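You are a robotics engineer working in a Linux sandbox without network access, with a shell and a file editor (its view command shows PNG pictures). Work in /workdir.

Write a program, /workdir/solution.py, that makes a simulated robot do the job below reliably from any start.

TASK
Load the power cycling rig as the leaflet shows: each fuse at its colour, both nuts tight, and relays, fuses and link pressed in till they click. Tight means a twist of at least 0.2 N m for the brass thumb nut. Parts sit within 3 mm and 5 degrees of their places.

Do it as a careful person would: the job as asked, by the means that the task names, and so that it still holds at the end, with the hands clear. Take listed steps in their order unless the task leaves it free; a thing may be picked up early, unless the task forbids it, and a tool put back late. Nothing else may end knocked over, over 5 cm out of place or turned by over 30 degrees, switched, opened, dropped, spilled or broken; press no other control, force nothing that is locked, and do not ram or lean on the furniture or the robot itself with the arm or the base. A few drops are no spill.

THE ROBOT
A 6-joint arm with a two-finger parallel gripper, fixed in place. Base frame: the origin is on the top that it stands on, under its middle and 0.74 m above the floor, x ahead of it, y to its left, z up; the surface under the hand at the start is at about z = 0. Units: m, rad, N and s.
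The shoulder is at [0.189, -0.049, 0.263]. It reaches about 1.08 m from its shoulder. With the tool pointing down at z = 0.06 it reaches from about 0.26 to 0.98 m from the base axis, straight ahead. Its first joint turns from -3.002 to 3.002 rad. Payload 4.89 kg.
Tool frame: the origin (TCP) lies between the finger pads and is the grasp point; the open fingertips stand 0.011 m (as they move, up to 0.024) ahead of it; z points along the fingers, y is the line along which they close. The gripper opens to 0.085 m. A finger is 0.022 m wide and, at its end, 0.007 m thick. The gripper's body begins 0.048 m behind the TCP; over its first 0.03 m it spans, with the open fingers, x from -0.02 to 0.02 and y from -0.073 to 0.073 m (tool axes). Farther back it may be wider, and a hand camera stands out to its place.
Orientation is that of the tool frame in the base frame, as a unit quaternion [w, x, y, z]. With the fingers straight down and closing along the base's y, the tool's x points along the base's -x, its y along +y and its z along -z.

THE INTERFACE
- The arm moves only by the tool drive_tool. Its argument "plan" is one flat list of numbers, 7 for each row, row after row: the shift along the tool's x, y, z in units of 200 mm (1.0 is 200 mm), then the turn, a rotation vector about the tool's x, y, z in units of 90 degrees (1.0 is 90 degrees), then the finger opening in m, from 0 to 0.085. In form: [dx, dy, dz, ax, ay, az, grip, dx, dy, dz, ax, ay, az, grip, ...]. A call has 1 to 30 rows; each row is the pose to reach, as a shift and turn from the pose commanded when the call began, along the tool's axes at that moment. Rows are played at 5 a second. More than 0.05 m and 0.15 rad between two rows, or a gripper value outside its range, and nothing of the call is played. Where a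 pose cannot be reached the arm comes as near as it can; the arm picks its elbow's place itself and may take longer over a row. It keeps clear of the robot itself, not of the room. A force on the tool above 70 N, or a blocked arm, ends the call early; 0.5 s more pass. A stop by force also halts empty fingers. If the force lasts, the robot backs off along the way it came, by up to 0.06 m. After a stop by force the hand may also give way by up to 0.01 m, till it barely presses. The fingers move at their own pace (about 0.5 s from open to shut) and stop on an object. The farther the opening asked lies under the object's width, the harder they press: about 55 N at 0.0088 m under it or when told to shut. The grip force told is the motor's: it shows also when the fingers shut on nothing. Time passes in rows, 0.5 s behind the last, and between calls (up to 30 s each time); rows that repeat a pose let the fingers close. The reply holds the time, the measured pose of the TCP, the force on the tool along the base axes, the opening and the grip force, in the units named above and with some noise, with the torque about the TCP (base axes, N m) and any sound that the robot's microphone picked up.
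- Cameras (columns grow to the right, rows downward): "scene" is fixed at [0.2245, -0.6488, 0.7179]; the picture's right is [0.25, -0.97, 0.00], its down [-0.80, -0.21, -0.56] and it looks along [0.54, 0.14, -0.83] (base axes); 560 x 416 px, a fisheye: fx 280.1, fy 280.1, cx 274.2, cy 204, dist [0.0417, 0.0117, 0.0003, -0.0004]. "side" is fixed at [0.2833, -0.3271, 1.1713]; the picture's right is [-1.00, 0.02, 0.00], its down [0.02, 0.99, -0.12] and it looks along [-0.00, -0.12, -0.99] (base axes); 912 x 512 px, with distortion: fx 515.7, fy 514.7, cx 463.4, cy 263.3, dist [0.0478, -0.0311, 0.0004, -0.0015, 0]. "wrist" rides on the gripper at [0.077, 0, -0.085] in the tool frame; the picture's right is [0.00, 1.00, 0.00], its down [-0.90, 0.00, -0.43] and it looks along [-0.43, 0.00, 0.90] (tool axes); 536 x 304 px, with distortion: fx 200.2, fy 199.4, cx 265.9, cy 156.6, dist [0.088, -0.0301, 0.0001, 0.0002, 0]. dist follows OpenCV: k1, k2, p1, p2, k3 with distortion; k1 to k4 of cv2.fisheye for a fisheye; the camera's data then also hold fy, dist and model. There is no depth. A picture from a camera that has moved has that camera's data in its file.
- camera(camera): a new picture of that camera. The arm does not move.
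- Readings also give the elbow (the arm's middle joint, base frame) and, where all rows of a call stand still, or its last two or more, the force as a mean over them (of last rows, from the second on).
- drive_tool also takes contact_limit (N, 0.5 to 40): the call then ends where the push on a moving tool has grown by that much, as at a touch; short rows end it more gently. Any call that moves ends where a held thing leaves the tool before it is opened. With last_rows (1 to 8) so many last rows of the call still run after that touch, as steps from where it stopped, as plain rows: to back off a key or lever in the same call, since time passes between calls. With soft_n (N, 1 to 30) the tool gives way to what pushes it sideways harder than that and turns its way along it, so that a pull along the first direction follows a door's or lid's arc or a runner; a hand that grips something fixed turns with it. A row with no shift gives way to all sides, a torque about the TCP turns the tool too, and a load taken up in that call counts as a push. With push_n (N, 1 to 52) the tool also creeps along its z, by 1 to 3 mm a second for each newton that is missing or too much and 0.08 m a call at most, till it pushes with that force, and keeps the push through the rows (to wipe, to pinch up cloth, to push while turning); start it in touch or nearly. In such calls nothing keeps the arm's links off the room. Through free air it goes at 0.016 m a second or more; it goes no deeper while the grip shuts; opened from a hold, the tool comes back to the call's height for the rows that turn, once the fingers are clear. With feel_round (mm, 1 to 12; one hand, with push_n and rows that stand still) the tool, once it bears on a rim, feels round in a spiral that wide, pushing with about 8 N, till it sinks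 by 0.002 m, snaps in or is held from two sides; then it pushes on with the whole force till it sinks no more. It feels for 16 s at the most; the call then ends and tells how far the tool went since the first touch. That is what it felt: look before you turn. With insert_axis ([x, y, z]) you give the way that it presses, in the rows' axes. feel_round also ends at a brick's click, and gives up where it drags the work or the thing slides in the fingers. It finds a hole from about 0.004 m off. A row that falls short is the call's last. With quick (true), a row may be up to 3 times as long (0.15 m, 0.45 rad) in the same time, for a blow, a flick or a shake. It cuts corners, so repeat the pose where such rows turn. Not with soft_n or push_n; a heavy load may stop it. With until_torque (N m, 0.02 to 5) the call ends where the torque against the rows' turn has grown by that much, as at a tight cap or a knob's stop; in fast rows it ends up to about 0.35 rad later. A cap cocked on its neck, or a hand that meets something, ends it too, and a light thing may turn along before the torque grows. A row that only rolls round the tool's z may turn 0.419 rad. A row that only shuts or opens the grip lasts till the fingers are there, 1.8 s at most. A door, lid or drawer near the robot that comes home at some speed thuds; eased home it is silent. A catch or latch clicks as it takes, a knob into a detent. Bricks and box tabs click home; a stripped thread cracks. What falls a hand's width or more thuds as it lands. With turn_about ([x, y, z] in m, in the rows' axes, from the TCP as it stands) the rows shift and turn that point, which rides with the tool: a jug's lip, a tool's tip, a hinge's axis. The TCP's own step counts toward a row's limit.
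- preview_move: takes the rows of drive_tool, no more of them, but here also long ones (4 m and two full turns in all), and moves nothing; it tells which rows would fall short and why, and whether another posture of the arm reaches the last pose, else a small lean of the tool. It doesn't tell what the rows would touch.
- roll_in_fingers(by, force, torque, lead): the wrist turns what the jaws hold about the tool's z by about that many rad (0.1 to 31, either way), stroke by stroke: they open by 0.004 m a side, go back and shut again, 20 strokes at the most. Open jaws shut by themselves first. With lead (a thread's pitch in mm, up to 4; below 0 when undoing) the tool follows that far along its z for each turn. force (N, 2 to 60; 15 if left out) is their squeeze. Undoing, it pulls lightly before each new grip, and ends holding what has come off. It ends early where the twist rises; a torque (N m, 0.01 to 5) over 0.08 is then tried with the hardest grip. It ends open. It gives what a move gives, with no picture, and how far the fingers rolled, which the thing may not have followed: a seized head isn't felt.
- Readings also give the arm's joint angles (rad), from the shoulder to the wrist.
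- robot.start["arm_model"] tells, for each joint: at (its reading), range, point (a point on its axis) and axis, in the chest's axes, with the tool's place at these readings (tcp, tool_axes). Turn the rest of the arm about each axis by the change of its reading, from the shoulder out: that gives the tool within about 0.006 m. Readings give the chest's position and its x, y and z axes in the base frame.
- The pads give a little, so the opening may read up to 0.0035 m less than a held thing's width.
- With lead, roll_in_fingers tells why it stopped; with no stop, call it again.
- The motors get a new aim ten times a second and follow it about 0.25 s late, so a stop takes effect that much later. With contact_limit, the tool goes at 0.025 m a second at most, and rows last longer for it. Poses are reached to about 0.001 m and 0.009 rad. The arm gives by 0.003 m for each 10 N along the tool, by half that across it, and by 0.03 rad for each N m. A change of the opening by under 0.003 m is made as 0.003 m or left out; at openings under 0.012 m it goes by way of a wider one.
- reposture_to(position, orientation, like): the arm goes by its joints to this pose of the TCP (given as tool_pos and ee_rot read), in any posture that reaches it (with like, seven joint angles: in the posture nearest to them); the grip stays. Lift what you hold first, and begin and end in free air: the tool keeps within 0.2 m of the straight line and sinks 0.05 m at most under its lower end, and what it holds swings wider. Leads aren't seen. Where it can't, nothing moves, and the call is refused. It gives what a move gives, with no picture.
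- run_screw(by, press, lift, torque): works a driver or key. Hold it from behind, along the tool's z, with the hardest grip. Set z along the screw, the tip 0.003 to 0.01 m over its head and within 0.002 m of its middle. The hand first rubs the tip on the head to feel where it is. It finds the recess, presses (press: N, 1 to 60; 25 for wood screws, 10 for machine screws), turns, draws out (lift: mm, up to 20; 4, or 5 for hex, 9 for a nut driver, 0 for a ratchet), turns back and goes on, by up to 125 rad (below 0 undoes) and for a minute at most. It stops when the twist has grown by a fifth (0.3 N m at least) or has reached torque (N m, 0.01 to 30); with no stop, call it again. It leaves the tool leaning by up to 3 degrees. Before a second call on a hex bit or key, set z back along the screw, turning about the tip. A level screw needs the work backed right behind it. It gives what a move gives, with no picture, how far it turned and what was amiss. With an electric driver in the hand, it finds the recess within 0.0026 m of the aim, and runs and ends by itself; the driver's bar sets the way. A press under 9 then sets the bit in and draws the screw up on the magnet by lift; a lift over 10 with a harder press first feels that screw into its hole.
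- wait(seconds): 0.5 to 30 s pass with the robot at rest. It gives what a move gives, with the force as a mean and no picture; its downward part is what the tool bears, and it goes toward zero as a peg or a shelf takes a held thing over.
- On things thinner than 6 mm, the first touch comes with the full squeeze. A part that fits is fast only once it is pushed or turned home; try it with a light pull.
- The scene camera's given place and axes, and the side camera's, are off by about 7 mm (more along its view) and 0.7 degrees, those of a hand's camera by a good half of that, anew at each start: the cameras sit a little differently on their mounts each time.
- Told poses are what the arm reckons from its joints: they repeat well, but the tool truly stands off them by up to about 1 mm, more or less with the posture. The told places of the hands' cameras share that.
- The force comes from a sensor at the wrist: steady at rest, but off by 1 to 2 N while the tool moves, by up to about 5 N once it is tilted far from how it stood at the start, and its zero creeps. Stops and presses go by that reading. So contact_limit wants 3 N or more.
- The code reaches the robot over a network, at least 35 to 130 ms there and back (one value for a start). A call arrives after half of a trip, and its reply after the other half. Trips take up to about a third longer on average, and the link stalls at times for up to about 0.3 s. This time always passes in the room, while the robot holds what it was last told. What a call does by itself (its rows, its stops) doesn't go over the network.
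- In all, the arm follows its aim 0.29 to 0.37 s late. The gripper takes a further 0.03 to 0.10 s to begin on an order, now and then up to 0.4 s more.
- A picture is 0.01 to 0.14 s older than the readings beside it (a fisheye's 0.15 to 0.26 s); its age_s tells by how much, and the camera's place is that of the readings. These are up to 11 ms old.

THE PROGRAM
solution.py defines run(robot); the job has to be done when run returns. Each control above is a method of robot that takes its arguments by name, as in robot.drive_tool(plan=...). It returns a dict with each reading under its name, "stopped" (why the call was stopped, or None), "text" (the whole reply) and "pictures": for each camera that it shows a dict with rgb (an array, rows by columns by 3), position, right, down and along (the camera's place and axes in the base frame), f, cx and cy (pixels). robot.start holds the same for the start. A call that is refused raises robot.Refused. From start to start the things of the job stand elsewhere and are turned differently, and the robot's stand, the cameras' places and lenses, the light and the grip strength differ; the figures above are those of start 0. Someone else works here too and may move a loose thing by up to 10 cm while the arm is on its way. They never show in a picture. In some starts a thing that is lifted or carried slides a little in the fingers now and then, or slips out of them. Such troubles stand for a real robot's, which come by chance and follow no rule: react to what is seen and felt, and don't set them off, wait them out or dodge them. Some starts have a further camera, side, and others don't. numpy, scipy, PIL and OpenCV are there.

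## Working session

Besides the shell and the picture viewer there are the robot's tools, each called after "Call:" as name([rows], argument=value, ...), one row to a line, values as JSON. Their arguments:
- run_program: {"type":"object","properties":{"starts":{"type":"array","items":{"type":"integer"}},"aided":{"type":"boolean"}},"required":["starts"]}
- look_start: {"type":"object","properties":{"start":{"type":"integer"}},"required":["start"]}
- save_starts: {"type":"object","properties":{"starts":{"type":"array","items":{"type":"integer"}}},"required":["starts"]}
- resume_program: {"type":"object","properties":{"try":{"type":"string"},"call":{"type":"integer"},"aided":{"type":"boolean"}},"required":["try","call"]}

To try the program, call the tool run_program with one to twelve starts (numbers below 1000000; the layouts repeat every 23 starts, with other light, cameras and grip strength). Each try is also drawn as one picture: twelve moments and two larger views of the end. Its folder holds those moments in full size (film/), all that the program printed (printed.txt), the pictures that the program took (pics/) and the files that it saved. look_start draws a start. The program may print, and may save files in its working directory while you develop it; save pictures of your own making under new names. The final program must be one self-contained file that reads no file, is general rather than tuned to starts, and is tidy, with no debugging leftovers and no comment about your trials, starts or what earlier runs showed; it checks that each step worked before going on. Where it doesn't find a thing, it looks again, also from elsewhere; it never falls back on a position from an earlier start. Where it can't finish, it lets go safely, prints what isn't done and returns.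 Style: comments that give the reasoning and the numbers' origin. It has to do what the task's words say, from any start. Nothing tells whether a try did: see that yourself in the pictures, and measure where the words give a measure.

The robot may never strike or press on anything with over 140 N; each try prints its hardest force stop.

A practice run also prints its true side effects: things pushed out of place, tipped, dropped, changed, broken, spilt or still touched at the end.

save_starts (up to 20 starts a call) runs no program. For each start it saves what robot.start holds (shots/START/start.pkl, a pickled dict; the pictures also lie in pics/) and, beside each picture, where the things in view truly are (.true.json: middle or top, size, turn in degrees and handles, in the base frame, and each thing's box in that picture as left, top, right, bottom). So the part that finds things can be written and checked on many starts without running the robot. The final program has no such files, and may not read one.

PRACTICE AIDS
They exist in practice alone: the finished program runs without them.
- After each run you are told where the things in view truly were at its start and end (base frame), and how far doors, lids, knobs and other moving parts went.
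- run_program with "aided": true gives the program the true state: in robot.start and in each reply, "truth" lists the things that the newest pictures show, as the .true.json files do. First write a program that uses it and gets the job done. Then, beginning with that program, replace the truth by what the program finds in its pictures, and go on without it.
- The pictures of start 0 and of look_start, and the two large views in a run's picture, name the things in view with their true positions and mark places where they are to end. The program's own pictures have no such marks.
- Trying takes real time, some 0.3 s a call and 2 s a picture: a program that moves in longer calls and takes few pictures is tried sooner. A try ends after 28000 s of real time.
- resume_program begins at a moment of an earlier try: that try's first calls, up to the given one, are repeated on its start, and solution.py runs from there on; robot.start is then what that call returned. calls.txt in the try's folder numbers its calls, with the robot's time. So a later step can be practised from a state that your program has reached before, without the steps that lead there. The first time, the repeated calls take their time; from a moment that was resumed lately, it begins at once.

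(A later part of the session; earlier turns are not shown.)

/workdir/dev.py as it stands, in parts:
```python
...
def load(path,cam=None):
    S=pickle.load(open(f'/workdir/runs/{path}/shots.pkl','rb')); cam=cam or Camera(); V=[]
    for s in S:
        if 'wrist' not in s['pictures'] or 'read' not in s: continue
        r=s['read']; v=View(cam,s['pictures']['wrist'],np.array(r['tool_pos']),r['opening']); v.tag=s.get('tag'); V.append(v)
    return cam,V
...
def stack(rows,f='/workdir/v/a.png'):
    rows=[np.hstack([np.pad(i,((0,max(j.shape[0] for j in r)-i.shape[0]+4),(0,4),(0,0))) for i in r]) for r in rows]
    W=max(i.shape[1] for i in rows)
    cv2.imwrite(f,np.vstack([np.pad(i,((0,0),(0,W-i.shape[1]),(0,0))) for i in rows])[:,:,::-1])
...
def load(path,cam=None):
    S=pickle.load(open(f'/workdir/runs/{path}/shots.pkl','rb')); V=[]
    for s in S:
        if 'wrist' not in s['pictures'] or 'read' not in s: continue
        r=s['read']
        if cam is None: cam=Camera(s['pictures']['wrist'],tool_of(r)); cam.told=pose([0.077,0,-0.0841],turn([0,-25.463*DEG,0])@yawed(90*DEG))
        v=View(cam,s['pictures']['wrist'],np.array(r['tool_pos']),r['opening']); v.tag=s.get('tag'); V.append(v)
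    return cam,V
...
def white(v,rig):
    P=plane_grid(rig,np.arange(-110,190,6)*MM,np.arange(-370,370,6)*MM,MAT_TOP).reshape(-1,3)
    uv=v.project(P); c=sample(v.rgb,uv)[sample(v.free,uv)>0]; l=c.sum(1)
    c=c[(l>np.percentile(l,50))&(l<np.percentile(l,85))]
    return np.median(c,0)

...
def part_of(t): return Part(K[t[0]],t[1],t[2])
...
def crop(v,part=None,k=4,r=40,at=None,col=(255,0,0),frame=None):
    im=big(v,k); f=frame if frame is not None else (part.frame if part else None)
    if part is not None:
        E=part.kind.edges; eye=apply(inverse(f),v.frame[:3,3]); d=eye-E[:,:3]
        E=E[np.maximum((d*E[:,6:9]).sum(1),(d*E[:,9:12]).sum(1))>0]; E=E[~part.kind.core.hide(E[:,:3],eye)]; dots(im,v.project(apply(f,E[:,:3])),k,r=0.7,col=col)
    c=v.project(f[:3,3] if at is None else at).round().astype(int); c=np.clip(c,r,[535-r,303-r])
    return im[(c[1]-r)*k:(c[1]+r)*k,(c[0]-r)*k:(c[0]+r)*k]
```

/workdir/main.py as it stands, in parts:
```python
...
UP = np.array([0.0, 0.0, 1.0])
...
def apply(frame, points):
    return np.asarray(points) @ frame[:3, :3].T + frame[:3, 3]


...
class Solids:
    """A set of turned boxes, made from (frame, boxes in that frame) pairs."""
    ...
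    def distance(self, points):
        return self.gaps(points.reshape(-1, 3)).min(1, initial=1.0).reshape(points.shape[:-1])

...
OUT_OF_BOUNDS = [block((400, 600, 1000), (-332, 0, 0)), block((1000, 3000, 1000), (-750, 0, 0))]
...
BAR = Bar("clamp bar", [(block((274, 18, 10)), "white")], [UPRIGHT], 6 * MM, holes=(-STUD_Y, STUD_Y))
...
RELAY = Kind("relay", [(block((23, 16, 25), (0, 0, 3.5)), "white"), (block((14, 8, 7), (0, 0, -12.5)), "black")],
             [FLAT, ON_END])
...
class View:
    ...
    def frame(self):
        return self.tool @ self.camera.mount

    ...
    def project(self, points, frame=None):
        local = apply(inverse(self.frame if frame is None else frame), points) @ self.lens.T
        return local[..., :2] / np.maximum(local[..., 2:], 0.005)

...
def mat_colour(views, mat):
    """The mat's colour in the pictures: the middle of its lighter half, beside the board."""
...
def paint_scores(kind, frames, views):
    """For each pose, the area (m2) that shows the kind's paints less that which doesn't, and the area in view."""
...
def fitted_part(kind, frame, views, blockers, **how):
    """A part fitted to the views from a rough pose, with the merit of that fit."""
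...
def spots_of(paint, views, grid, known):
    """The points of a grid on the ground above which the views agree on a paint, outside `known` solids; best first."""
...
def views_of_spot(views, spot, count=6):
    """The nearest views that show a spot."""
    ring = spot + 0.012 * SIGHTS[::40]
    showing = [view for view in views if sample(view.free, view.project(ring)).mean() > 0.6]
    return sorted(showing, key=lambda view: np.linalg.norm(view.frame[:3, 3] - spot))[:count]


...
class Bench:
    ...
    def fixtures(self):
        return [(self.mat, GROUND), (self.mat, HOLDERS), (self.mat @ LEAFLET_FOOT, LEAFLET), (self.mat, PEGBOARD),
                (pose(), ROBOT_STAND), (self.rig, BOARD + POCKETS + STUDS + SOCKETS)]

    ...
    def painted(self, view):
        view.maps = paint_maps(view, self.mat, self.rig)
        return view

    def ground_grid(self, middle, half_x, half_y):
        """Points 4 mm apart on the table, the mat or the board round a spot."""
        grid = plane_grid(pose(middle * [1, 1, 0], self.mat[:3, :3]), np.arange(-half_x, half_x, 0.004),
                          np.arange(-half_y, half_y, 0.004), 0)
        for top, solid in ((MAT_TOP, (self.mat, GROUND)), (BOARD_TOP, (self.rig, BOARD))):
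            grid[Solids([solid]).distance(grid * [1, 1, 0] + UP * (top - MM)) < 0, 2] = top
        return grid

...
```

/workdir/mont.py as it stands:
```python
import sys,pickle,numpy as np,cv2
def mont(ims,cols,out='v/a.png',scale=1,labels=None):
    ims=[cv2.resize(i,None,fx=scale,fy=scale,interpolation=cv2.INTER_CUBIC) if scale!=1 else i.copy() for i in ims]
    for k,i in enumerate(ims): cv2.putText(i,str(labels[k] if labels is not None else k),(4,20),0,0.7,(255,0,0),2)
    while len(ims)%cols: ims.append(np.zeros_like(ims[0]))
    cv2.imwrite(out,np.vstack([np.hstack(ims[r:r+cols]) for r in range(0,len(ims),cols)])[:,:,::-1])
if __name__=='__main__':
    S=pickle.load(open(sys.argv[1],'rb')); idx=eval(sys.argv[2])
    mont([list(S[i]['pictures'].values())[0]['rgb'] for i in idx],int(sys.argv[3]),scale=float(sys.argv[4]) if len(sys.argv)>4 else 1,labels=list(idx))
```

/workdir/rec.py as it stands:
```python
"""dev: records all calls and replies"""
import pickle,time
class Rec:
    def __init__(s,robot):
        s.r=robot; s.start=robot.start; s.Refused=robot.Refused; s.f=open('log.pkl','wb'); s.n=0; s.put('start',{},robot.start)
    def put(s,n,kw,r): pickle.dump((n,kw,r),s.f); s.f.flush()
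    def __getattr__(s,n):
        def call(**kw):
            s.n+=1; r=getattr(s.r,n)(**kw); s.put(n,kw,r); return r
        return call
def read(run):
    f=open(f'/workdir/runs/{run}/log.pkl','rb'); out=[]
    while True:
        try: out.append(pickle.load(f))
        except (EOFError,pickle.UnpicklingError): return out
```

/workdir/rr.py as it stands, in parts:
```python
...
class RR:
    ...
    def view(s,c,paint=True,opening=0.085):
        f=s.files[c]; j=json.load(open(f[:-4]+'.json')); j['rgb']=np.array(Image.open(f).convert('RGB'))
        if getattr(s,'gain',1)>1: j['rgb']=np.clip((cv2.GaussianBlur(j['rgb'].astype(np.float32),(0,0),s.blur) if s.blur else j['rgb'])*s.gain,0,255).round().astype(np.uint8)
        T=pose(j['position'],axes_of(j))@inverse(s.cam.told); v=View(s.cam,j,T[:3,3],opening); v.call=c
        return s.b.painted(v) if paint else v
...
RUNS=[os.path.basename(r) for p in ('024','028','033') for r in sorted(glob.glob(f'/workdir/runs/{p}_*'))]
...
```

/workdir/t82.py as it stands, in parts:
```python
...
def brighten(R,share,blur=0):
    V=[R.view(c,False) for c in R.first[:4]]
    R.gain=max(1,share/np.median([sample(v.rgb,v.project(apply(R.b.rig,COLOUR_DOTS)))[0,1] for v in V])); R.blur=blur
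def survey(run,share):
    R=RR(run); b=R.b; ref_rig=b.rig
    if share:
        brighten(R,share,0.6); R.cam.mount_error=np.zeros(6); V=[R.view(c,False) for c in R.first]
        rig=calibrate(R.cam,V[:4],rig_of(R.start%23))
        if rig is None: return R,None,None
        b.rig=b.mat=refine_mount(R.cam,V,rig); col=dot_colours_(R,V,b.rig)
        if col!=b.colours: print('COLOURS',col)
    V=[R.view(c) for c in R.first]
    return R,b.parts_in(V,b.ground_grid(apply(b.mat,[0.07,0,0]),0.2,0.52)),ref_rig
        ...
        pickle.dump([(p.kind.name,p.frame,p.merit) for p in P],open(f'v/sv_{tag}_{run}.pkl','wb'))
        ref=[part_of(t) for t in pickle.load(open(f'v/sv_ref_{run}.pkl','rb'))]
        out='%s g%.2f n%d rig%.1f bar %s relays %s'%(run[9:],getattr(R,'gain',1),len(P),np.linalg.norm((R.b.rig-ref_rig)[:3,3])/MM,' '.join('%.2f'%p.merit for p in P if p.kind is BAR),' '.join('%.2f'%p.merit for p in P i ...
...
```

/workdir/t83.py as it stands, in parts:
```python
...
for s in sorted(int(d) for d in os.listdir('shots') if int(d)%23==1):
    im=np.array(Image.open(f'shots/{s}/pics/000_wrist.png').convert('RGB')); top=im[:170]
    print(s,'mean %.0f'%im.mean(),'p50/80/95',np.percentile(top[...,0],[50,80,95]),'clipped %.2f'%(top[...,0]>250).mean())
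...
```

```bash
cd /workdir && sed -i 's/if col!=b.colours/if list(col)!=list(b.colours)/' t82.py && cat > t86.py <<'EOF'
from t82 import *
rows=[]
for run in [r for r in RUNS if r.split('start')[1] in sys.argv[1:]]:
    R=RR(run); b=R.b; brighten(R,185 if run[-3:]!='139' else 1,0.6); V=[R.view(c,False) for c in R.first]; R.cam.white=mat_colour(V[4:],b.rig); V=[b.painted(v) for v in V]
    ref=[part_of(t) for t in pickle.load(open(f'v/sv_ref_{run}.pkl','rb'))]; S=Solids(b.fixtures()); out=run[9:]+' white %s'%R.cam.white.round()
    grid=b.ground_grid(apply(b.mat,[0.07,0,0]),0.2,0.52); sp={k:spots_of(k,V,grid,Solids([(b.mat,OUT_OF_BOUNDS)])) for k in('white',)}
    for q in [q for q in ref if q.kind in(RELAY,BAR)]:
        W=views_of_spot(V,q.frame[:3,3]); p=fitted_part(q.kind,q.frame,W,S); sc,ar=paint_scores(q.kind,p.frame[None],W)[:,0]
        d=Solids([q.group]).distance(sp['white']+UP*0.01); k=np.flatnonzero(d<0.008)
        out+=' | %s %.2f paint %.2f rank %s'%(q.kind.name[0],p.merit,sc/ar,k[:2])
        if q.kind is RELAY and len(rows)<4 and q is [q for q in ref if q.kind is RELAY][-1]:
            rows.append([crop(v,None,3,28,at=q.frame[:3,3]) for v in W[:4]]+[cv2.resize(np.repeat(((cv2.getRectSubPix(v.maps['white'].astype(np.float32),(56,56),tuple(v.project(q.frame[:3,3])))[...,None]+1)*127).astype(np.uint8),3,2),None,fx=3,fy=3) for v in W[:4]])
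    print(out,len(sp['white']),flush=True)
stack(rows)
EOF
export OMP_NUM_THREADS=1 OPENBLAS_NUM_THREADS=1; python3 t86.py 139 143 145 153 147 148 152 159
```

```text
139 white [230. 233. 210.] | r 0.84 paint 0.46 rank [0] | r 0.78 paint 0.34 rank [3] | r 0.72 paint 0.41 rank [5] | r 0.68 paint 0.39 rank [2] | c 0.63 paint 0.41 rank [1 4] 84
143 white [216. 214. 187.] | c 0.75 paint 0.24 rank [5 9] | r 0.76 paint 0.35 rank [8] | r 0.59 paint 0.05 rank [14] | r 0.67 paint 0.12 rank [7] | r 0.62 paint 0.11 rank [107] 109
145 white [223. 225. 200.] | c 0.83 paint 0.27 rank [0 3] | r 0.73 paint 0.21 rank [2] | r 0.66 paint 0.18 rank [4] | r 0.58 paint 0.00 rank [16] | r 0.62 paint 0.07 rank [58] 103
147 white [221. 223. 202.] | c 0.78 paint 0.26 rank [ 5 15] | r 0.72 paint 0.23 rank [3] | r 0.69 paint 0.21 rank [13] | r 0.57 paint 0.07 rank [26] | r 0.51 paint -0.04 rank [38 72] 119
148 white [222. 224. 202.] | r 0.72 paint 0.22 rank [0] | c 0.80 paint 0.34 rank [2 3] | r 0.70 paint 0.25 rank [1] | r 0.61 paint 0.14 rank [8] | r 0.61 paint 0.06 rank [16] 93
152 white [229. 227. 207.] | c 0.75 paint 0.30 rank [ 7 12] | r 0.69 paint 0.33 rank [0] | r 0.59 paint 0.09 rank [13] | r 0.58 paint 0.11 rank [68] | r 0.56 paint 0.08 rank [37] 114
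153 white [215. 216. 193.] | r 0.78 paint 0.14 rank [47] | c 0.78 paint 0.24 rank [12 15] | r 0.66 paint 0.09 rank [24] | r 0.64 paint 0.08 rank [9] | r 0.65 paint 0.21 rank [13] 120
159 white [220. 219. 201.] | c 0.75 paint 0.25 rank [0 6] | r 0.60 paint 0.04 rank [22] | r 0.59 paint 0.08 rank [4] | r 0.64 paint 0.15 rank [1] | r 0.48 paint 0.03 rank [101] 111
```

View /workdir/v/a.png

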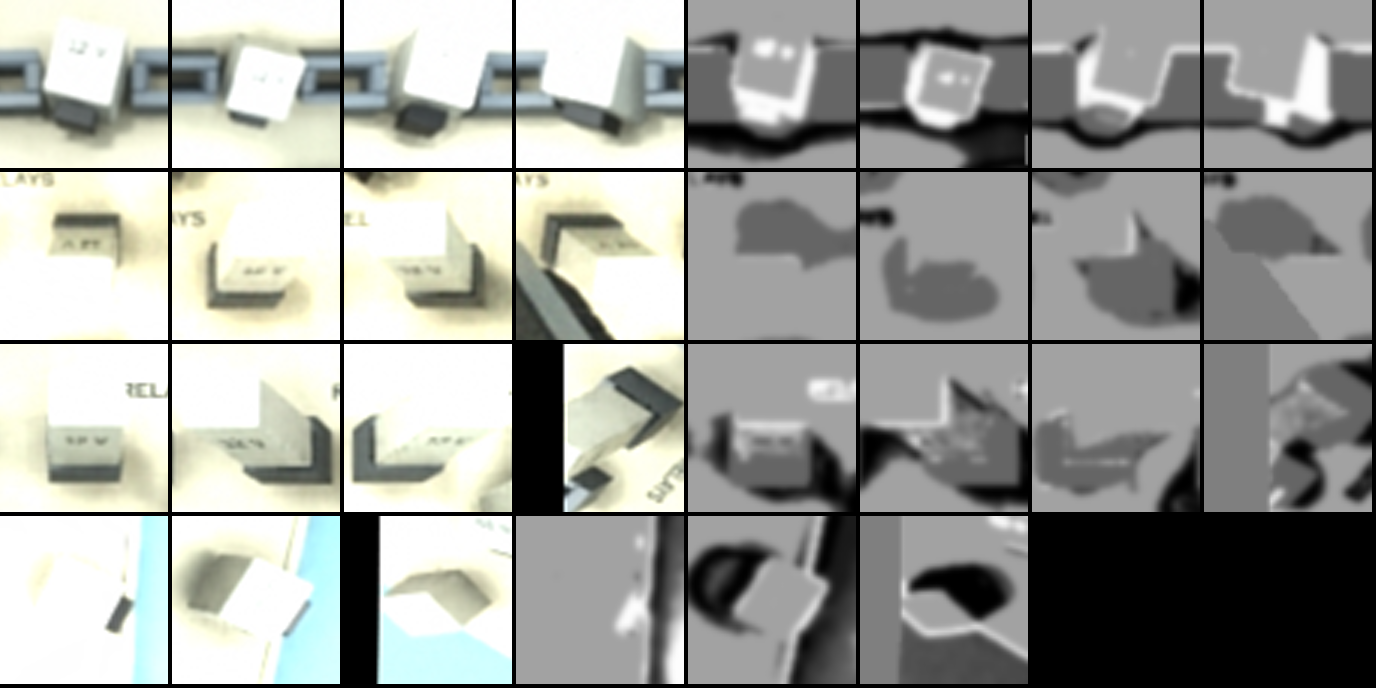

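Call:
save_starts(starts=[2000,2001,2002,2003,2004,2005,2006,2007,2008,2009,2010,2011,2012,2013,2014,2015,2016,2017,2018,2019])

```text
shots/2000: start.pkl, pics/000_scene.true.json, pics/000_wrist.true.json, pics/000_side.true.json
shots/2001: start.pkl, pics/000_scene.true.json, pics/000_wrist.true.json, pics/000_side.true.json
shots/2002: start.pkl, pics/000_scene.true.json, pics/000_wrist.true.json, pics/000_side.true.json
shots/2003: start.pkl, pics/000_scene.true.json, pics/000_wrist.true.json, pics/000_side.true.json
shots/2004: start.pkl, pics/000_scene.true.json, pics/000_wrist.true.json, pics/000_side.true.json
shots/2005: start.pkl, pics/000_scene.true.json, pics/000_wrist.true.json, pics/000_side.true.json
shots/2006: start.pkl, pics/000_scene.true.json, pics/000_wrist.true.json, pics/000_side.true.json
shots/2007: start.pkl, pics/000_scene.true.json, pics/000_wrist.true.json, pics/000_side.true.json
shots/2008: start.pkl, pics/000_scene.true.json, pics/000_wrist.true.json, pics/000_side.true.json
shots/2009: start.pkl, pics/000_scene.true.json, pics/000_wrist.true.json, pics/000_side.true.json
shots/2010: start.pkl, pics/000_scene.true.json, pics/000_wrist.true.json, pics/000_side.true.json
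shots/2011: start.pkl, pics/000_scene.true.json, pics/000_wrist.true.json, pics/000_side.true.json
shots/2012: start.pkl, pics/000_scene.true.json, pics/000_wrist.true.json, pics/000_side.true.json
shots/2013: start.pkl, pics/000_scene.true.json, pics/000_wrist.true.json, pics/000_side.true.json
shots/2014: start.pkl, pics/000_scene.true.json, pics/000_wrist.true.json, pics/000_side.true.json
shots/2015: start.pkl, pics/000_scene.true.json, pics/000_wrist.true.json, pics/000_side.true.json
shots/2016: start.pkl, pics/000_scene.true.json, pics/000_wrist.true.json, pics/000_side.true.json
shots/2017: start.pkl, pics/000_scene.true.json, pics/000_wrist.true.json, pics/000_side.true.json
shots/2018: start.pkl, pics/000_scene.true.json, pics/000_wrist.true.json, pics/000_side.true.json
shots/2019: start.pkl, pics/000_scene.true.json, pics/000_wrist.true.json, pics/000_side.true.json
```

Call:
save_starts(starts=[2020,2021,2022,2023,2024,2025,2026,2027,2028,2029,2030,2031,2032,2033,2034,2035,2036,2037,2038,2039])

```text
shots/2020: start.pkl, pics/000_scene.true.json, pics/000_wrist.true.json, pics/000_side.true.json
shots/2021: start.pkl, pics/000_scene.true.json, pics/000_wrist.true.json, pics/000_side.true.json
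shots/2022: start.pkl, pics/000_scene.true.json, pics/000_wrist.true.json, pics/000_side.true.json
shots/2023: start.pkl, pics/000_scene.true.json, pics/000_wrist.true.json, pics/000_side.true.json
shots/2024: start.pkl, pics/000_scene.true.json, pics/000_wrist.true.json, pics/000_side.true.json
shots/2025: start.pkl, pics/000_scene.true.json, pics/000_wrist.true.json, pics/000_side.true.json
shots/2026: start.pkl, pics/000_scene.true.json, pics/000_wrist.true.json, pics/000_side.true.json
shots/2027: start.pkl, pics/000_scene.true.json, pics/000_wrist.true.json, pics/000_side.true.json
shots/2028: start.pkl, pics/000_scene.true.json, pics/000_wrist.true.json, pics/000_side.true.json
shots/2029: start.pkl, pics/000_scene.true.json, pics/000_wrist.true.json, pics/000_side.true.json
shots/2030: start.pkl, pics/000_scene.true.json, pics/000_wrist.true.json, pics/000_side.true.json
shots/2031: start.pkl, pics/000_scene.true.json, pics/000_wrist.true.json, pics/000_side.true.json
shots/2032: start.pkl, pics/000_scene.true.json, pics/000_wrist.true.json, pics/000_side.true.json
shots/2033: start.pkl, pics/000_scene.true.json, pics/000_wrist.true.json, pics/000_side.true.json
shots/2034: start.pkl, pics/000_scene.true.json, pics/000_wrist.true.json, pics/000_side.true.json
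shots/2035: start.pkl, pics/000_scene.true.json, pics/000_wrist.true.json, pics/000_side.true.json
shots/2036: start.pkl, pics/000_scene.true.json, pics/000_wrist.true.json, pics/000_side.true.json
shots/2037: start.pkl, pics/000_scene.true.json, pics/000_wrist.true.json, pics/000_side.true.json
shots/2038: start.pkl, pics/000_scene.true.json, pics/000_wrist.true.json, pics/000_side.true.json
shots/2039: start.pkl, pics/000_scene.true.json, pics/000_wrist.true.json, pics/000_side.true.json
```

Call:
save_starts(starts=[2040,2041,2042,2043,2044,2045,2046,2047,2048,2049,2050,2051,2052,2053,2054,2055,2056,2057,2058,2059])

```text
shots/2040: start.pkl, pics/000_scene.true.json, pics/000_wrist.true.json, pics/000_side.true.json
shots/2041: start.pkl, pics/000_scene.true.json, pics/000_wrist.true.json, pics/000_side.true.json
shots/2042: start.pkl, pics/000_scene.true.json, pics/000_wrist.true.json, pics/000_side.true.json
shots/2043: start.pkl, pics/000_scene.true.json, pics/000_wrist.true.json, pics/000_side.true.json
shots/2044: start.pkl, pics/000_scene.true.json, pics/000_wrist.true.json, pics/000_side.true.json
shots/2045: start.pkl, pics/000_scene.true.json, pics/000_wrist.true.json, pics/000_side.true.json
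shots/2046: start.pkl, pics/000_scene.true.json, pics/000_wrist.true.json, pics/000_side.true.json
shots/2047: start.pkl, pics/000_scene.true.json, pics/000_wrist.true.json, pics/000_side.true.json
shots/2048: start.pkl, pics/000_scene.true.json, pics/000_wrist.true.json, pics/000_side.true.json
shots/2049: start.pkl, pics/000_scene.true.json, pics/000_wrist.true.json, pics/000_side.true.json
shots/2050: start.pkl, pics/000_scene.true.json, pics/000_wrist.true.json, pics/000_side.true.json
shots/2051: start.pkl, pics/000_scene.true.json, pics/000_wrist.true.json, pics/000_side.true.json
shots/2052: start.pkl, pics/000_scene.true.json, pics/000_wrist.true.json, pics/000_side.true.json
shots/2053: start.pkl, pics/000_scene.true.json, pics/000_wrist.true.json, pics/000_side.true.json
shots/2054: start.pkl, pics/000_scene.true.json, pics/000_wrist.true.json, pics/000_side.true.json
shots/2055: start.pkl, pics/000_scene.true.json, pics/000_wrist.true.json, pics/000_side.true.json
shots/2056: start.pkl, pics/000_scene.true.json, pics/000_wrist.true.json, pics/000_side.true.json
shots/2057: start.pkl, pics/000_scene.true.json, pics/000_wrist.true.json, pics/000_side.true.json
shots/2058: start.pkl, pics/000_scene.true.json, pics/000_wrist.true.json, pics/000_side.true.json
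shots/2059: start.pkl, pics/000_scene.true.json, pics/000_wrist.true.json, pics/000_side.true.json
```

Call:
save_starts(starts=[2060,2061,2062,2063,2064,2065,2066,2067,2068,2069,2070,2071,2072,2073,2074,2075,2076,2077,2078,2079])

```text
shots/2060: start.pkl, pics/000_scene.true.json, pics/000_wrist.true.json, pics/000_side.true.json
shots/2061: start.pkl, pics/000_scene.true.json, pics/000_wrist.true.json, pics/000_side.true.json
shots/2062: start.pkl, pics/000_scene.true.json, pics/000_wrist.true.json, pics/000_side.true.json
shots/2063: start.pkl, pics/000_scene.true.json, pics/000_wrist.true.json, pics/000_side.true.json
shots/2064: start.pkl, pics/000_scene.true.json, pics/000_wrist.true.json, pics/000_side.true.json
shots/2065: start.pkl, pics/000_scene.true.json, pics/000_wrist.true.json, pics/000_side.true.json
shots/2066: start.pkl, pics/000_scene.true.json, pics/000_wrist.true.json, pics/000_side.true.json
shots/2067: start.pkl, pics/000_scene.true.json, pics/000_wrist.true.json, pics/000_side.true.json
shots/2068: start.pkl, pics/000_scene.true.json, pics/000_wrist.true.json, pics/000_side.true.json
shots/2069: start.pkl, pics/000_scene.true.json, pics/000_wrist.true.json, pics/000_side.true.json
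shots/2070: start.pkl, pics/000_scene.true.json, pics/000_wrist.true.json, pics/000_side.true.json
shots/2071: start.pkl, pics/000_scene.true.json, pics/000_wrist.true.json, pics/000_side.true.json
shots/2072: start.pkl, pics/000_scene.true.json, pics/000_wrist.true.json, pics/000_side.true.json
shots/2073: start.pkl, pics/000_scene.true.json, pics/000_wrist.true.json, pics/000_side.true.json
shots/2074: start.pkl, pics/000_scene.true.json, pics/000_wrist.true.json, pics/000_side.true.json
shots/2075: start.pkl, pics/000_scene.true.json, pics/000_wrist.true.json, pics/000_side.true.json
shots/2076: start.pkl, pics/000_scene.true.json, pics/000_wrist.true.json, pics/000_side.true.json
shots/2077: start.pkl, pics/000_scene.true.json, pics/000_wrist.true.json, pics/000_side.true.json
shots/2078: start.pkl, pics/000_scene.true.json, pics/000_wrist.true.json, pics/000_side.true.json
shots/2079: start.pkl, pics/000_scene.true.json, pics/000_wrist.true.json, pics/000_side.true.json
```

Call:
save_starts(starts=[2080,2081,2082,2083,2084,2085,2086,2087,2088,2089,2090,2091,2092,2093,2094,2095,2096,2097,2098,2099])

```text
shots/2080: start.pkl, pics/000_scene.true.json, pics/000_wrist.true.json, pics/000_side.true.json
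shots/2081: start.pkl, pics/000_scene.true.json, pics/000_wrist.true.json, pics/000_side.true.json
shots/2082: start.pkl, pics/000_scene.true.json, pics/000_wrist.true.json, pics/000_side.true.json
shots/2083: start.pkl, pics/000_scene.true.json, pics/000_wrist.true.json, pics/000_side.true.json
shots/2084: start.pkl, pics/000_scene.true.json, pics/000_wrist.true.json, pics/000_side.true.json
shots/2085: start.pkl, pics/000_scene.true.json, pics/000_wrist.true.json, pics/000_side.true.json
shots/2086: start.pkl, pics/000_scene.true.json, pics/000_wrist.true.json, pics/000_side.true.json
shots/2087: start.pkl, pics/000_scene.true.json, pics/000_wrist.true.json, pics/000_side.true.json
shots/2088: start.pkl, pics/000_scene.true.json, pics/000_wrist.true.json, pics/000_side.true.json
shots/2089: start.pkl, pics/000_scene.true.json, pics/000_wrist.true.json, pics/000_side.true.json
shots/2090: start.pkl, pics/000_scene.true.json, pics/000_wrist.true.json, pics/000_side.true.json
shots/2091: start.pkl, pics/000_scene.true.json, pics/000_wrist.true.json, pics/000_side.true.json
shots/2092: start.pkl, pics/000_scene.true.json, pics/000_wrist.true.json, pics/000_side.true.json
shots/2093: start.pkl, pics/000_scene.true.json, pics/000_wrist.true.json, pics/000_side.true.json
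shots/2094: start.pkl, pics/000_scene.true.json, pics/000_wrist.true.json, pics/000_side.true.json
shots/2095: start.pkl, pics/000_scene.true.json, pics/000_wrist.true.json, pics/000_side.true.json
shots/2096: start.pkl, pics/000_scene.true.json, pics/000_wrist.true.json, pics/000_side.true.json
shots/2097: start.pkl, pics/000_scene.true.json, pics/000_wrist.true.json, pics/000_side.true.json
shots/2098: start.pkl, pics/000_scene.true.json, pics/000_wrist.true.json, pics/000_side.true.json
shots/2099: start.pkl, pics/000_scene.true.json, pics/000_wrist.true.json, pics/000_side.true.json
```

```bash
cd /workdir && cat > t87.py <<'EOF'
from dev import *
from PIL import Image
out=[]
fs={int(d):f'shots/{d}/pics/000_wrist.png' for d in os.listdir('shots')}
for r in glob.glob('runs/0[23]*'):
    if os.path.exists(r+'/pics/000_wrist.png') and int(r[5:8]) in (21,22,23,24,28,33): fs[int(r.split('start')[1])]=r+'/pics/000_wrist.png'
for s,f in fs.items():
    im=np.array(Image.open(f).convert('RGB')); h,sat,v=np.moveaxis(cv2.cvtColor(im.astype(np.float32)/255,cv2.COLOR_RGB2HSV),-1,0)
    m=(h>170)&(h<203)&(sat>0.12)&(sat<0.45)&(v>0.4)
    if m.sum()>2000: out.append((np.percentile(im[...,0][m],70),s,(im.min(-1)>250).mean(),im))
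out.sort(key=lambda x:-x[0]); print(len(out),' '.join('%d:%.0f/%.2f'%(s,r,c) for r,s,c,_ in out[:21])); print('darkest',[(s,r) for r,s,c,_ in out[-6:]],np.percentile([o[0] for o in out],[10,50,90]))
rows=[[]]
for r,s,c,im in out[:14]+out[-7:]:
    if len(rows[-1])==7: rows.append([])
    t=cv2.resize(im,(214,122),interpolation=cv2.INTER_AREA); cv2.putText(t,str(s),(5,20),0,0.6,(255,0,0),2); rows[-1].append(t)
stack(rows)
EOF
python3 t87.py
```

```text
203 139:201/0.23 1220:194/0.07 2087:188/0.05 2011:188/0.16 55:188/0.05 2063:186/0.00 155:186/0.05 8:183/0.00 11:180/0.14 119:180/0.03 2030:179/0.00 1266:179/0.02 147:179/0.05 2094:177/0.00 1519:175/0.00 2000:174/0.00 3:173/0.00 2031:173/0.00 1335:173/0.00 2065:173/0.00 50:172/0.00
darkest [(2079, np.float64(126.0)), (89, np.float64(126.0)), (2028, np.float64(123.0)), (2018, np.float64(120.0)), (2066, np.float64(119.0)), (2036, np.float64(113.0))] [135.  153.  171.8]
```

View /workdir/v/a.png

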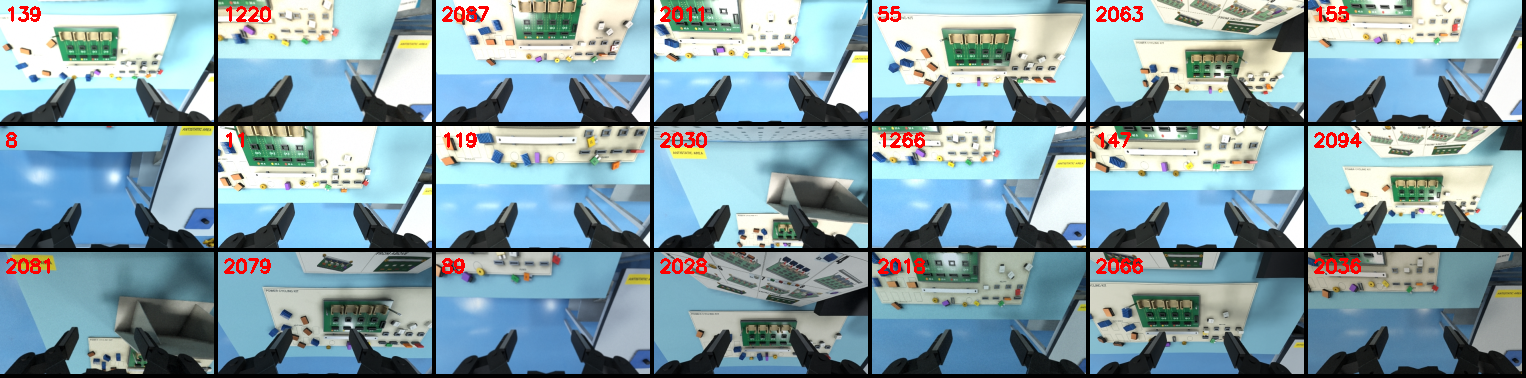

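```bash
cd /workdir && ls && wc -l src/*.py && diff -r src src_033 | head -300
```

```text
__pycache__
ba0.py
build.py
cal0.pkl
cal13.pkl
cal15.pkl
cal23.pkl
cal24.pkl
cal25.pkl
cal26.pkl
cal27.pkl
cal28.pkl
cal29.pkl
cal30.pkl
cal31.pkl
cal32.pkl
cal33.pkl
cal34.pkl
cal35.pkl
cal37.pkl
cal5.pkl
calls.py
cand_028.py
cand_033.py
dev.py
devrun.py
e0.npy
e0t.npy
e1.py
e10.py
e11.py
e2.py
e3.py
e4.py
e5.py
e6.py
e7.py
e8.py
e9.py
ed.py
exp.py
fake.py
final.py
geo.py
good_024.py
good_028.py
grip0.py
kin0.py
lib0.py
main.py
main_033.py
mon.sh
mon.txt
mont.py
o1.txt
o2.txt
only.json
orth.py
paints.pkl
pics
rec.py
rect.py
rr.py
runs
shots
show.sh
solution.py
src
src_022
src_023
src_024
src_028
src_033
src_v1
start0
sub.txt
t1.py
t10.py
t11.py
t12.py
t13.py
t14.py
t15.py
t16.py
t17.py
t18.py
t19.py
t2.py
t20.py
t21.py
t22.py
t23.py
t24.py
t25.py
t26.py
t27.py
t28.py
t29.py
t3.py
t30.py
t31.py
t32.py
t33.py
t34.py
t35.py
t36.py
t37.py
t4.py
t40.py
t41.py
t42.py
t43.py
t44.py
t45.py
t46.py
t47.py
t48.py
t49.py
t5.py
t50.py
t51.py
t52.py
t53.py
t54.py
t55.py
t56.py
t57.py
t58.py
t59.py
t6.py
t60.py
t61.py
t62.py
t63.py
t64.py
t65.py
t66.py
t67.py
t68.py
t69.py
t7.py
t70.py
t71.py
t72.py
t73.py
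t74.py
t75.py
t76.py
t77.py
t78.py
t79.py
t8.py
t80.py
t81.py
t82.py
t83.py
t84.py
t85.py
t86.py
t87.py
t9.py
v
wrapper.py
    78 src/00_head.py
   123 src/05_solid.py
    62 src/10_model.py
   154 src/15_parts.py
    62 src/20_kin.py
    75 src/30_view.py
   163 src/40_rig.py
    67 src/45_paint.py
   201 src/50_fit.py
   188 src/60_arm.py
   148 src/65_grasp.py
   258 src/70_bench.py
   385 src/80_job.py
  1964 total
diff -r src/15_parts.py src_033/15_parts.py
22d21
<     hole_weight = 1
37,39c36,37
<         rims = [edge for x in holes for side in (-1, 1)
<                 for edge in ring_edges(np.array([x * MM, 0, side * self.size[2] / 2]), HOLE_RADIUS, side)]
<         self.edges = np.array(edges + rims * self.hole_weight)
---
>         self.edges = np.array(edges + [edge for x in holes for side in (-1, 1) for edge in
>                                        ring_edges(np.array([x * MM, 0, side * self.size[2] / 2]), HOLE_RADIUS, side)])
88,100d85
< class Bar(Kind):
<     """A long white part. In bright light little else shows of it than its two dark holes, so they count for much."""
< 
<     hole_weight = 4
< 
<     def faces(self, pieces, pitch):
<         rows, solid = super().faces(pieces, pitch)
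<         self.paints.append("hole")
<         holes = [(x * MM, 0, side * self.size[2] / 2, 0, 0, side, self.size[0] * self.size[1] / 10, 1)
<                  for x in (-STUD_Y, STUD_Y) for side in (-1, 1)]
<         return np.vstack([rows, holes]), solid
< 
< 
111c96
< BAR = Bar("clamp bar", [(block((274, 18, 10)), "white")], [UPRIGHT], 6 * MM, holes=(-STUD_Y, STUD_Y))
---
> BAR = Kind("clamp bar", [(block((274, 18, 10)), "white")], [UPRIGHT], 6 * MM, holes=(-STUD_Y, STUD_Y))
diff -r src/30_view.py src_033/30_view.py
7d6
< CLIPPED = 250  # a channel over this has lost its detail
47d45
<         self.burnt = cv2.erode(np.float32((self.rgb[..., 0] > CLIPPED) & (self.rgb.min(-1) > 200)), np.ones((3, 3)))
diff -r src/45_paint.py src_033/45_paint.py
10a11
> CLIPPED = 250  # a channel over this has lost its hue
34,37c35,36
<     # Where red is clipped, orange drifts towards yellow, and a pale spot may be the mat as well as something white.
<     clipped = within(rgb[..., 0], CLIPPED, 999, 6)
<     shares["orange"] = np.maximum(shares["orange"], shares["yellow"] * clipped * within(hue, 0, 44, 6))
<     burnt = clipped * (saturation < 0.2)
---
>     # An overexposed spot may be the mat as well as something white.
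>     burnt = within(rgb[..., 0], CLIPPED, 999, 6) * (saturation < 0.2)
48,49d46
<     grey = view.tones.mean(-1)
<     shares["hole"] = within(cv2.GaussianBlur(grey, (0, 0), 4) - grey, 1.5, 99, 2)  # darker than all round it
64,67c61,65
<     """The colour of each channel's dot, by its rank in greenness; that holds in any light."""
<     red, green, _ = np.array([sample(view.rgb, view.project(apply(rig, COLOUR_DOTS))) for view in views]).T
<     ranks = np.nanmedian(np.where(red > 0, (green - red) / (green + red + 1), np.nan), 1).argsort().argsort()
<     return [("red", "orange", "yellow", "green")[rank] for rank in ranks]
---
>     """The colour of each channel's dot: the order of the fuses' colours that suits the views best."""
>     colours = np.array([sample(view.rgb, view.project(apply(rig, COLOUR_DOTS))) for view in views])
>     shares = paint_shares(colours + 1, views[0].camera.white)
>     return max(itertools.permutations(FUSES),
>                key=lambda order: sum(shares[colour][:, k].sum() for k, colour in enumerate(order)))
diff -r src/50_fit.py src_033/50_fit.py
3,5d2
< BLIND = 0.7
< 
< 
9,10c6,7
<     Returns how far off it lies (px), how sure that is (0 to 1), how the model edge moves across the picture
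<     with a small step of `frame`, and whether the picture is burnt out there."""
---
>     Returns how far off it lies (px), how sure that is (0 to 1), and how the model edge moves across
>     the picture with a small step of `frame`."""
36,37c33
<     return (offsets[best[1]] + 0.5 * np.clip(peak, -1, 1), sure[best],
<             np.hstack([moves, np.cross(edges[:, :3], moves)]), sample(view.burnt, pixels))
---
>     return offsets[best[1]] + 0.5 * np.clip(peak, -1, 1), sure[best], np.hstack([moves, np.cross(edges[:, :3], moves)])
41c37
<     """Moves a part's pose onto the edges in the views. Also returns how many points on them then match, of how many.
---
>     """Moves a part's pose onto the edges in the views. Also returns how well each point on them is then matched.
46,47c42,43
<         pulls = [edge_pulls(kind.edges, kind.core, frame, view, blockers, reach) for view in views]
<         off, sure, moves, burnt = (np.concatenate(column) for column in zip(*pulls))
---
>         off, sure, moves = (np.concatenate(column) for column in
>                             zip(*[edge_pulls(kind.edges, kind.core, frame, view, blockers, reach) for view in views]))
53,54c49
<     # No edge can show where the picture is burnt out, so it counts for little that none does.
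<     return frame, sure @ np.exp(-(off / 0.7) ** 2), np.sum(1 - BLIND * burnt)
---
>     return frame, sure * np.exp(-(off / 0.7) ** 2)
120c115
<     frame, matched, count = fit_edges(kind, frame, views, blockers, **how)
---
>     frame, matched = fit_edges(kind, frame, views, blockers, **how)
122c117
<     edge_share = matched / max(count, 0.17 * len(kind.edges) * min(len(views), 3))
---
>     edge_share = matched.sum() / max(len(matched), 0.17 * len(kind.edges) * min(len(views), 3))
131c126
<     upright = (frames[:, 2, 2] > 0.55) * (kind in (BAR, NUT))
---
>     upright = (frames[:, 2, 2] > 0.55) * (len(kind.paints) == 1)
135,140d129
< def levelled(frame):
<     """Level poses with the heading of the given one, and beside and below it by an edge's reach in the pictures."""
<     level = pose(frame[:3, 3], yawed(np.arctan2(frame[1, 0], frame[0, 0])))
<     return [level @ pose([0, y * MM, z * MM]) for y in (-4, 0, 4) for z in (0, -4)]
< 
< 
144,145c133
<     It may have caught on the wrong edges, so it is tried again slid lengthways, turned over, and slightly tipped.
<     The bar is also tried level, since in bright light its outline hardly tells how it is rolled."""
---
>     It may have caught on the wrong edges, so it is tried again slid lengthways, turned over, and slightly tipped."""
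152,153c140,141
<         last, frames = best.merit, [best.frame @ change for change in changes] + levelled(best.frame) * (kind is BAR)
<         best = best_of([best] + [fitted_part(kind, frame, views, blockers) for frame in frames], views)
---
>         last = best.merit
>         best = best_of([best] + [fitted_part(kind, best.frame @ change, views, blockers) for change in changes], views)
191c179
<         frame, matched, count = fit_edges(part.kind, view.tool @ slid, [view], hand, spread)
---
>         frame, matched = fit_edges(part.kind, view.tool @ slid, [view], hand, spread)
193c181
<         share = (matched + 5) / (count + 10)  # a few points say little either way
---
>         share = (matched.sum() + 5) / (len(matched) + 10)  # a few points say little either way
```

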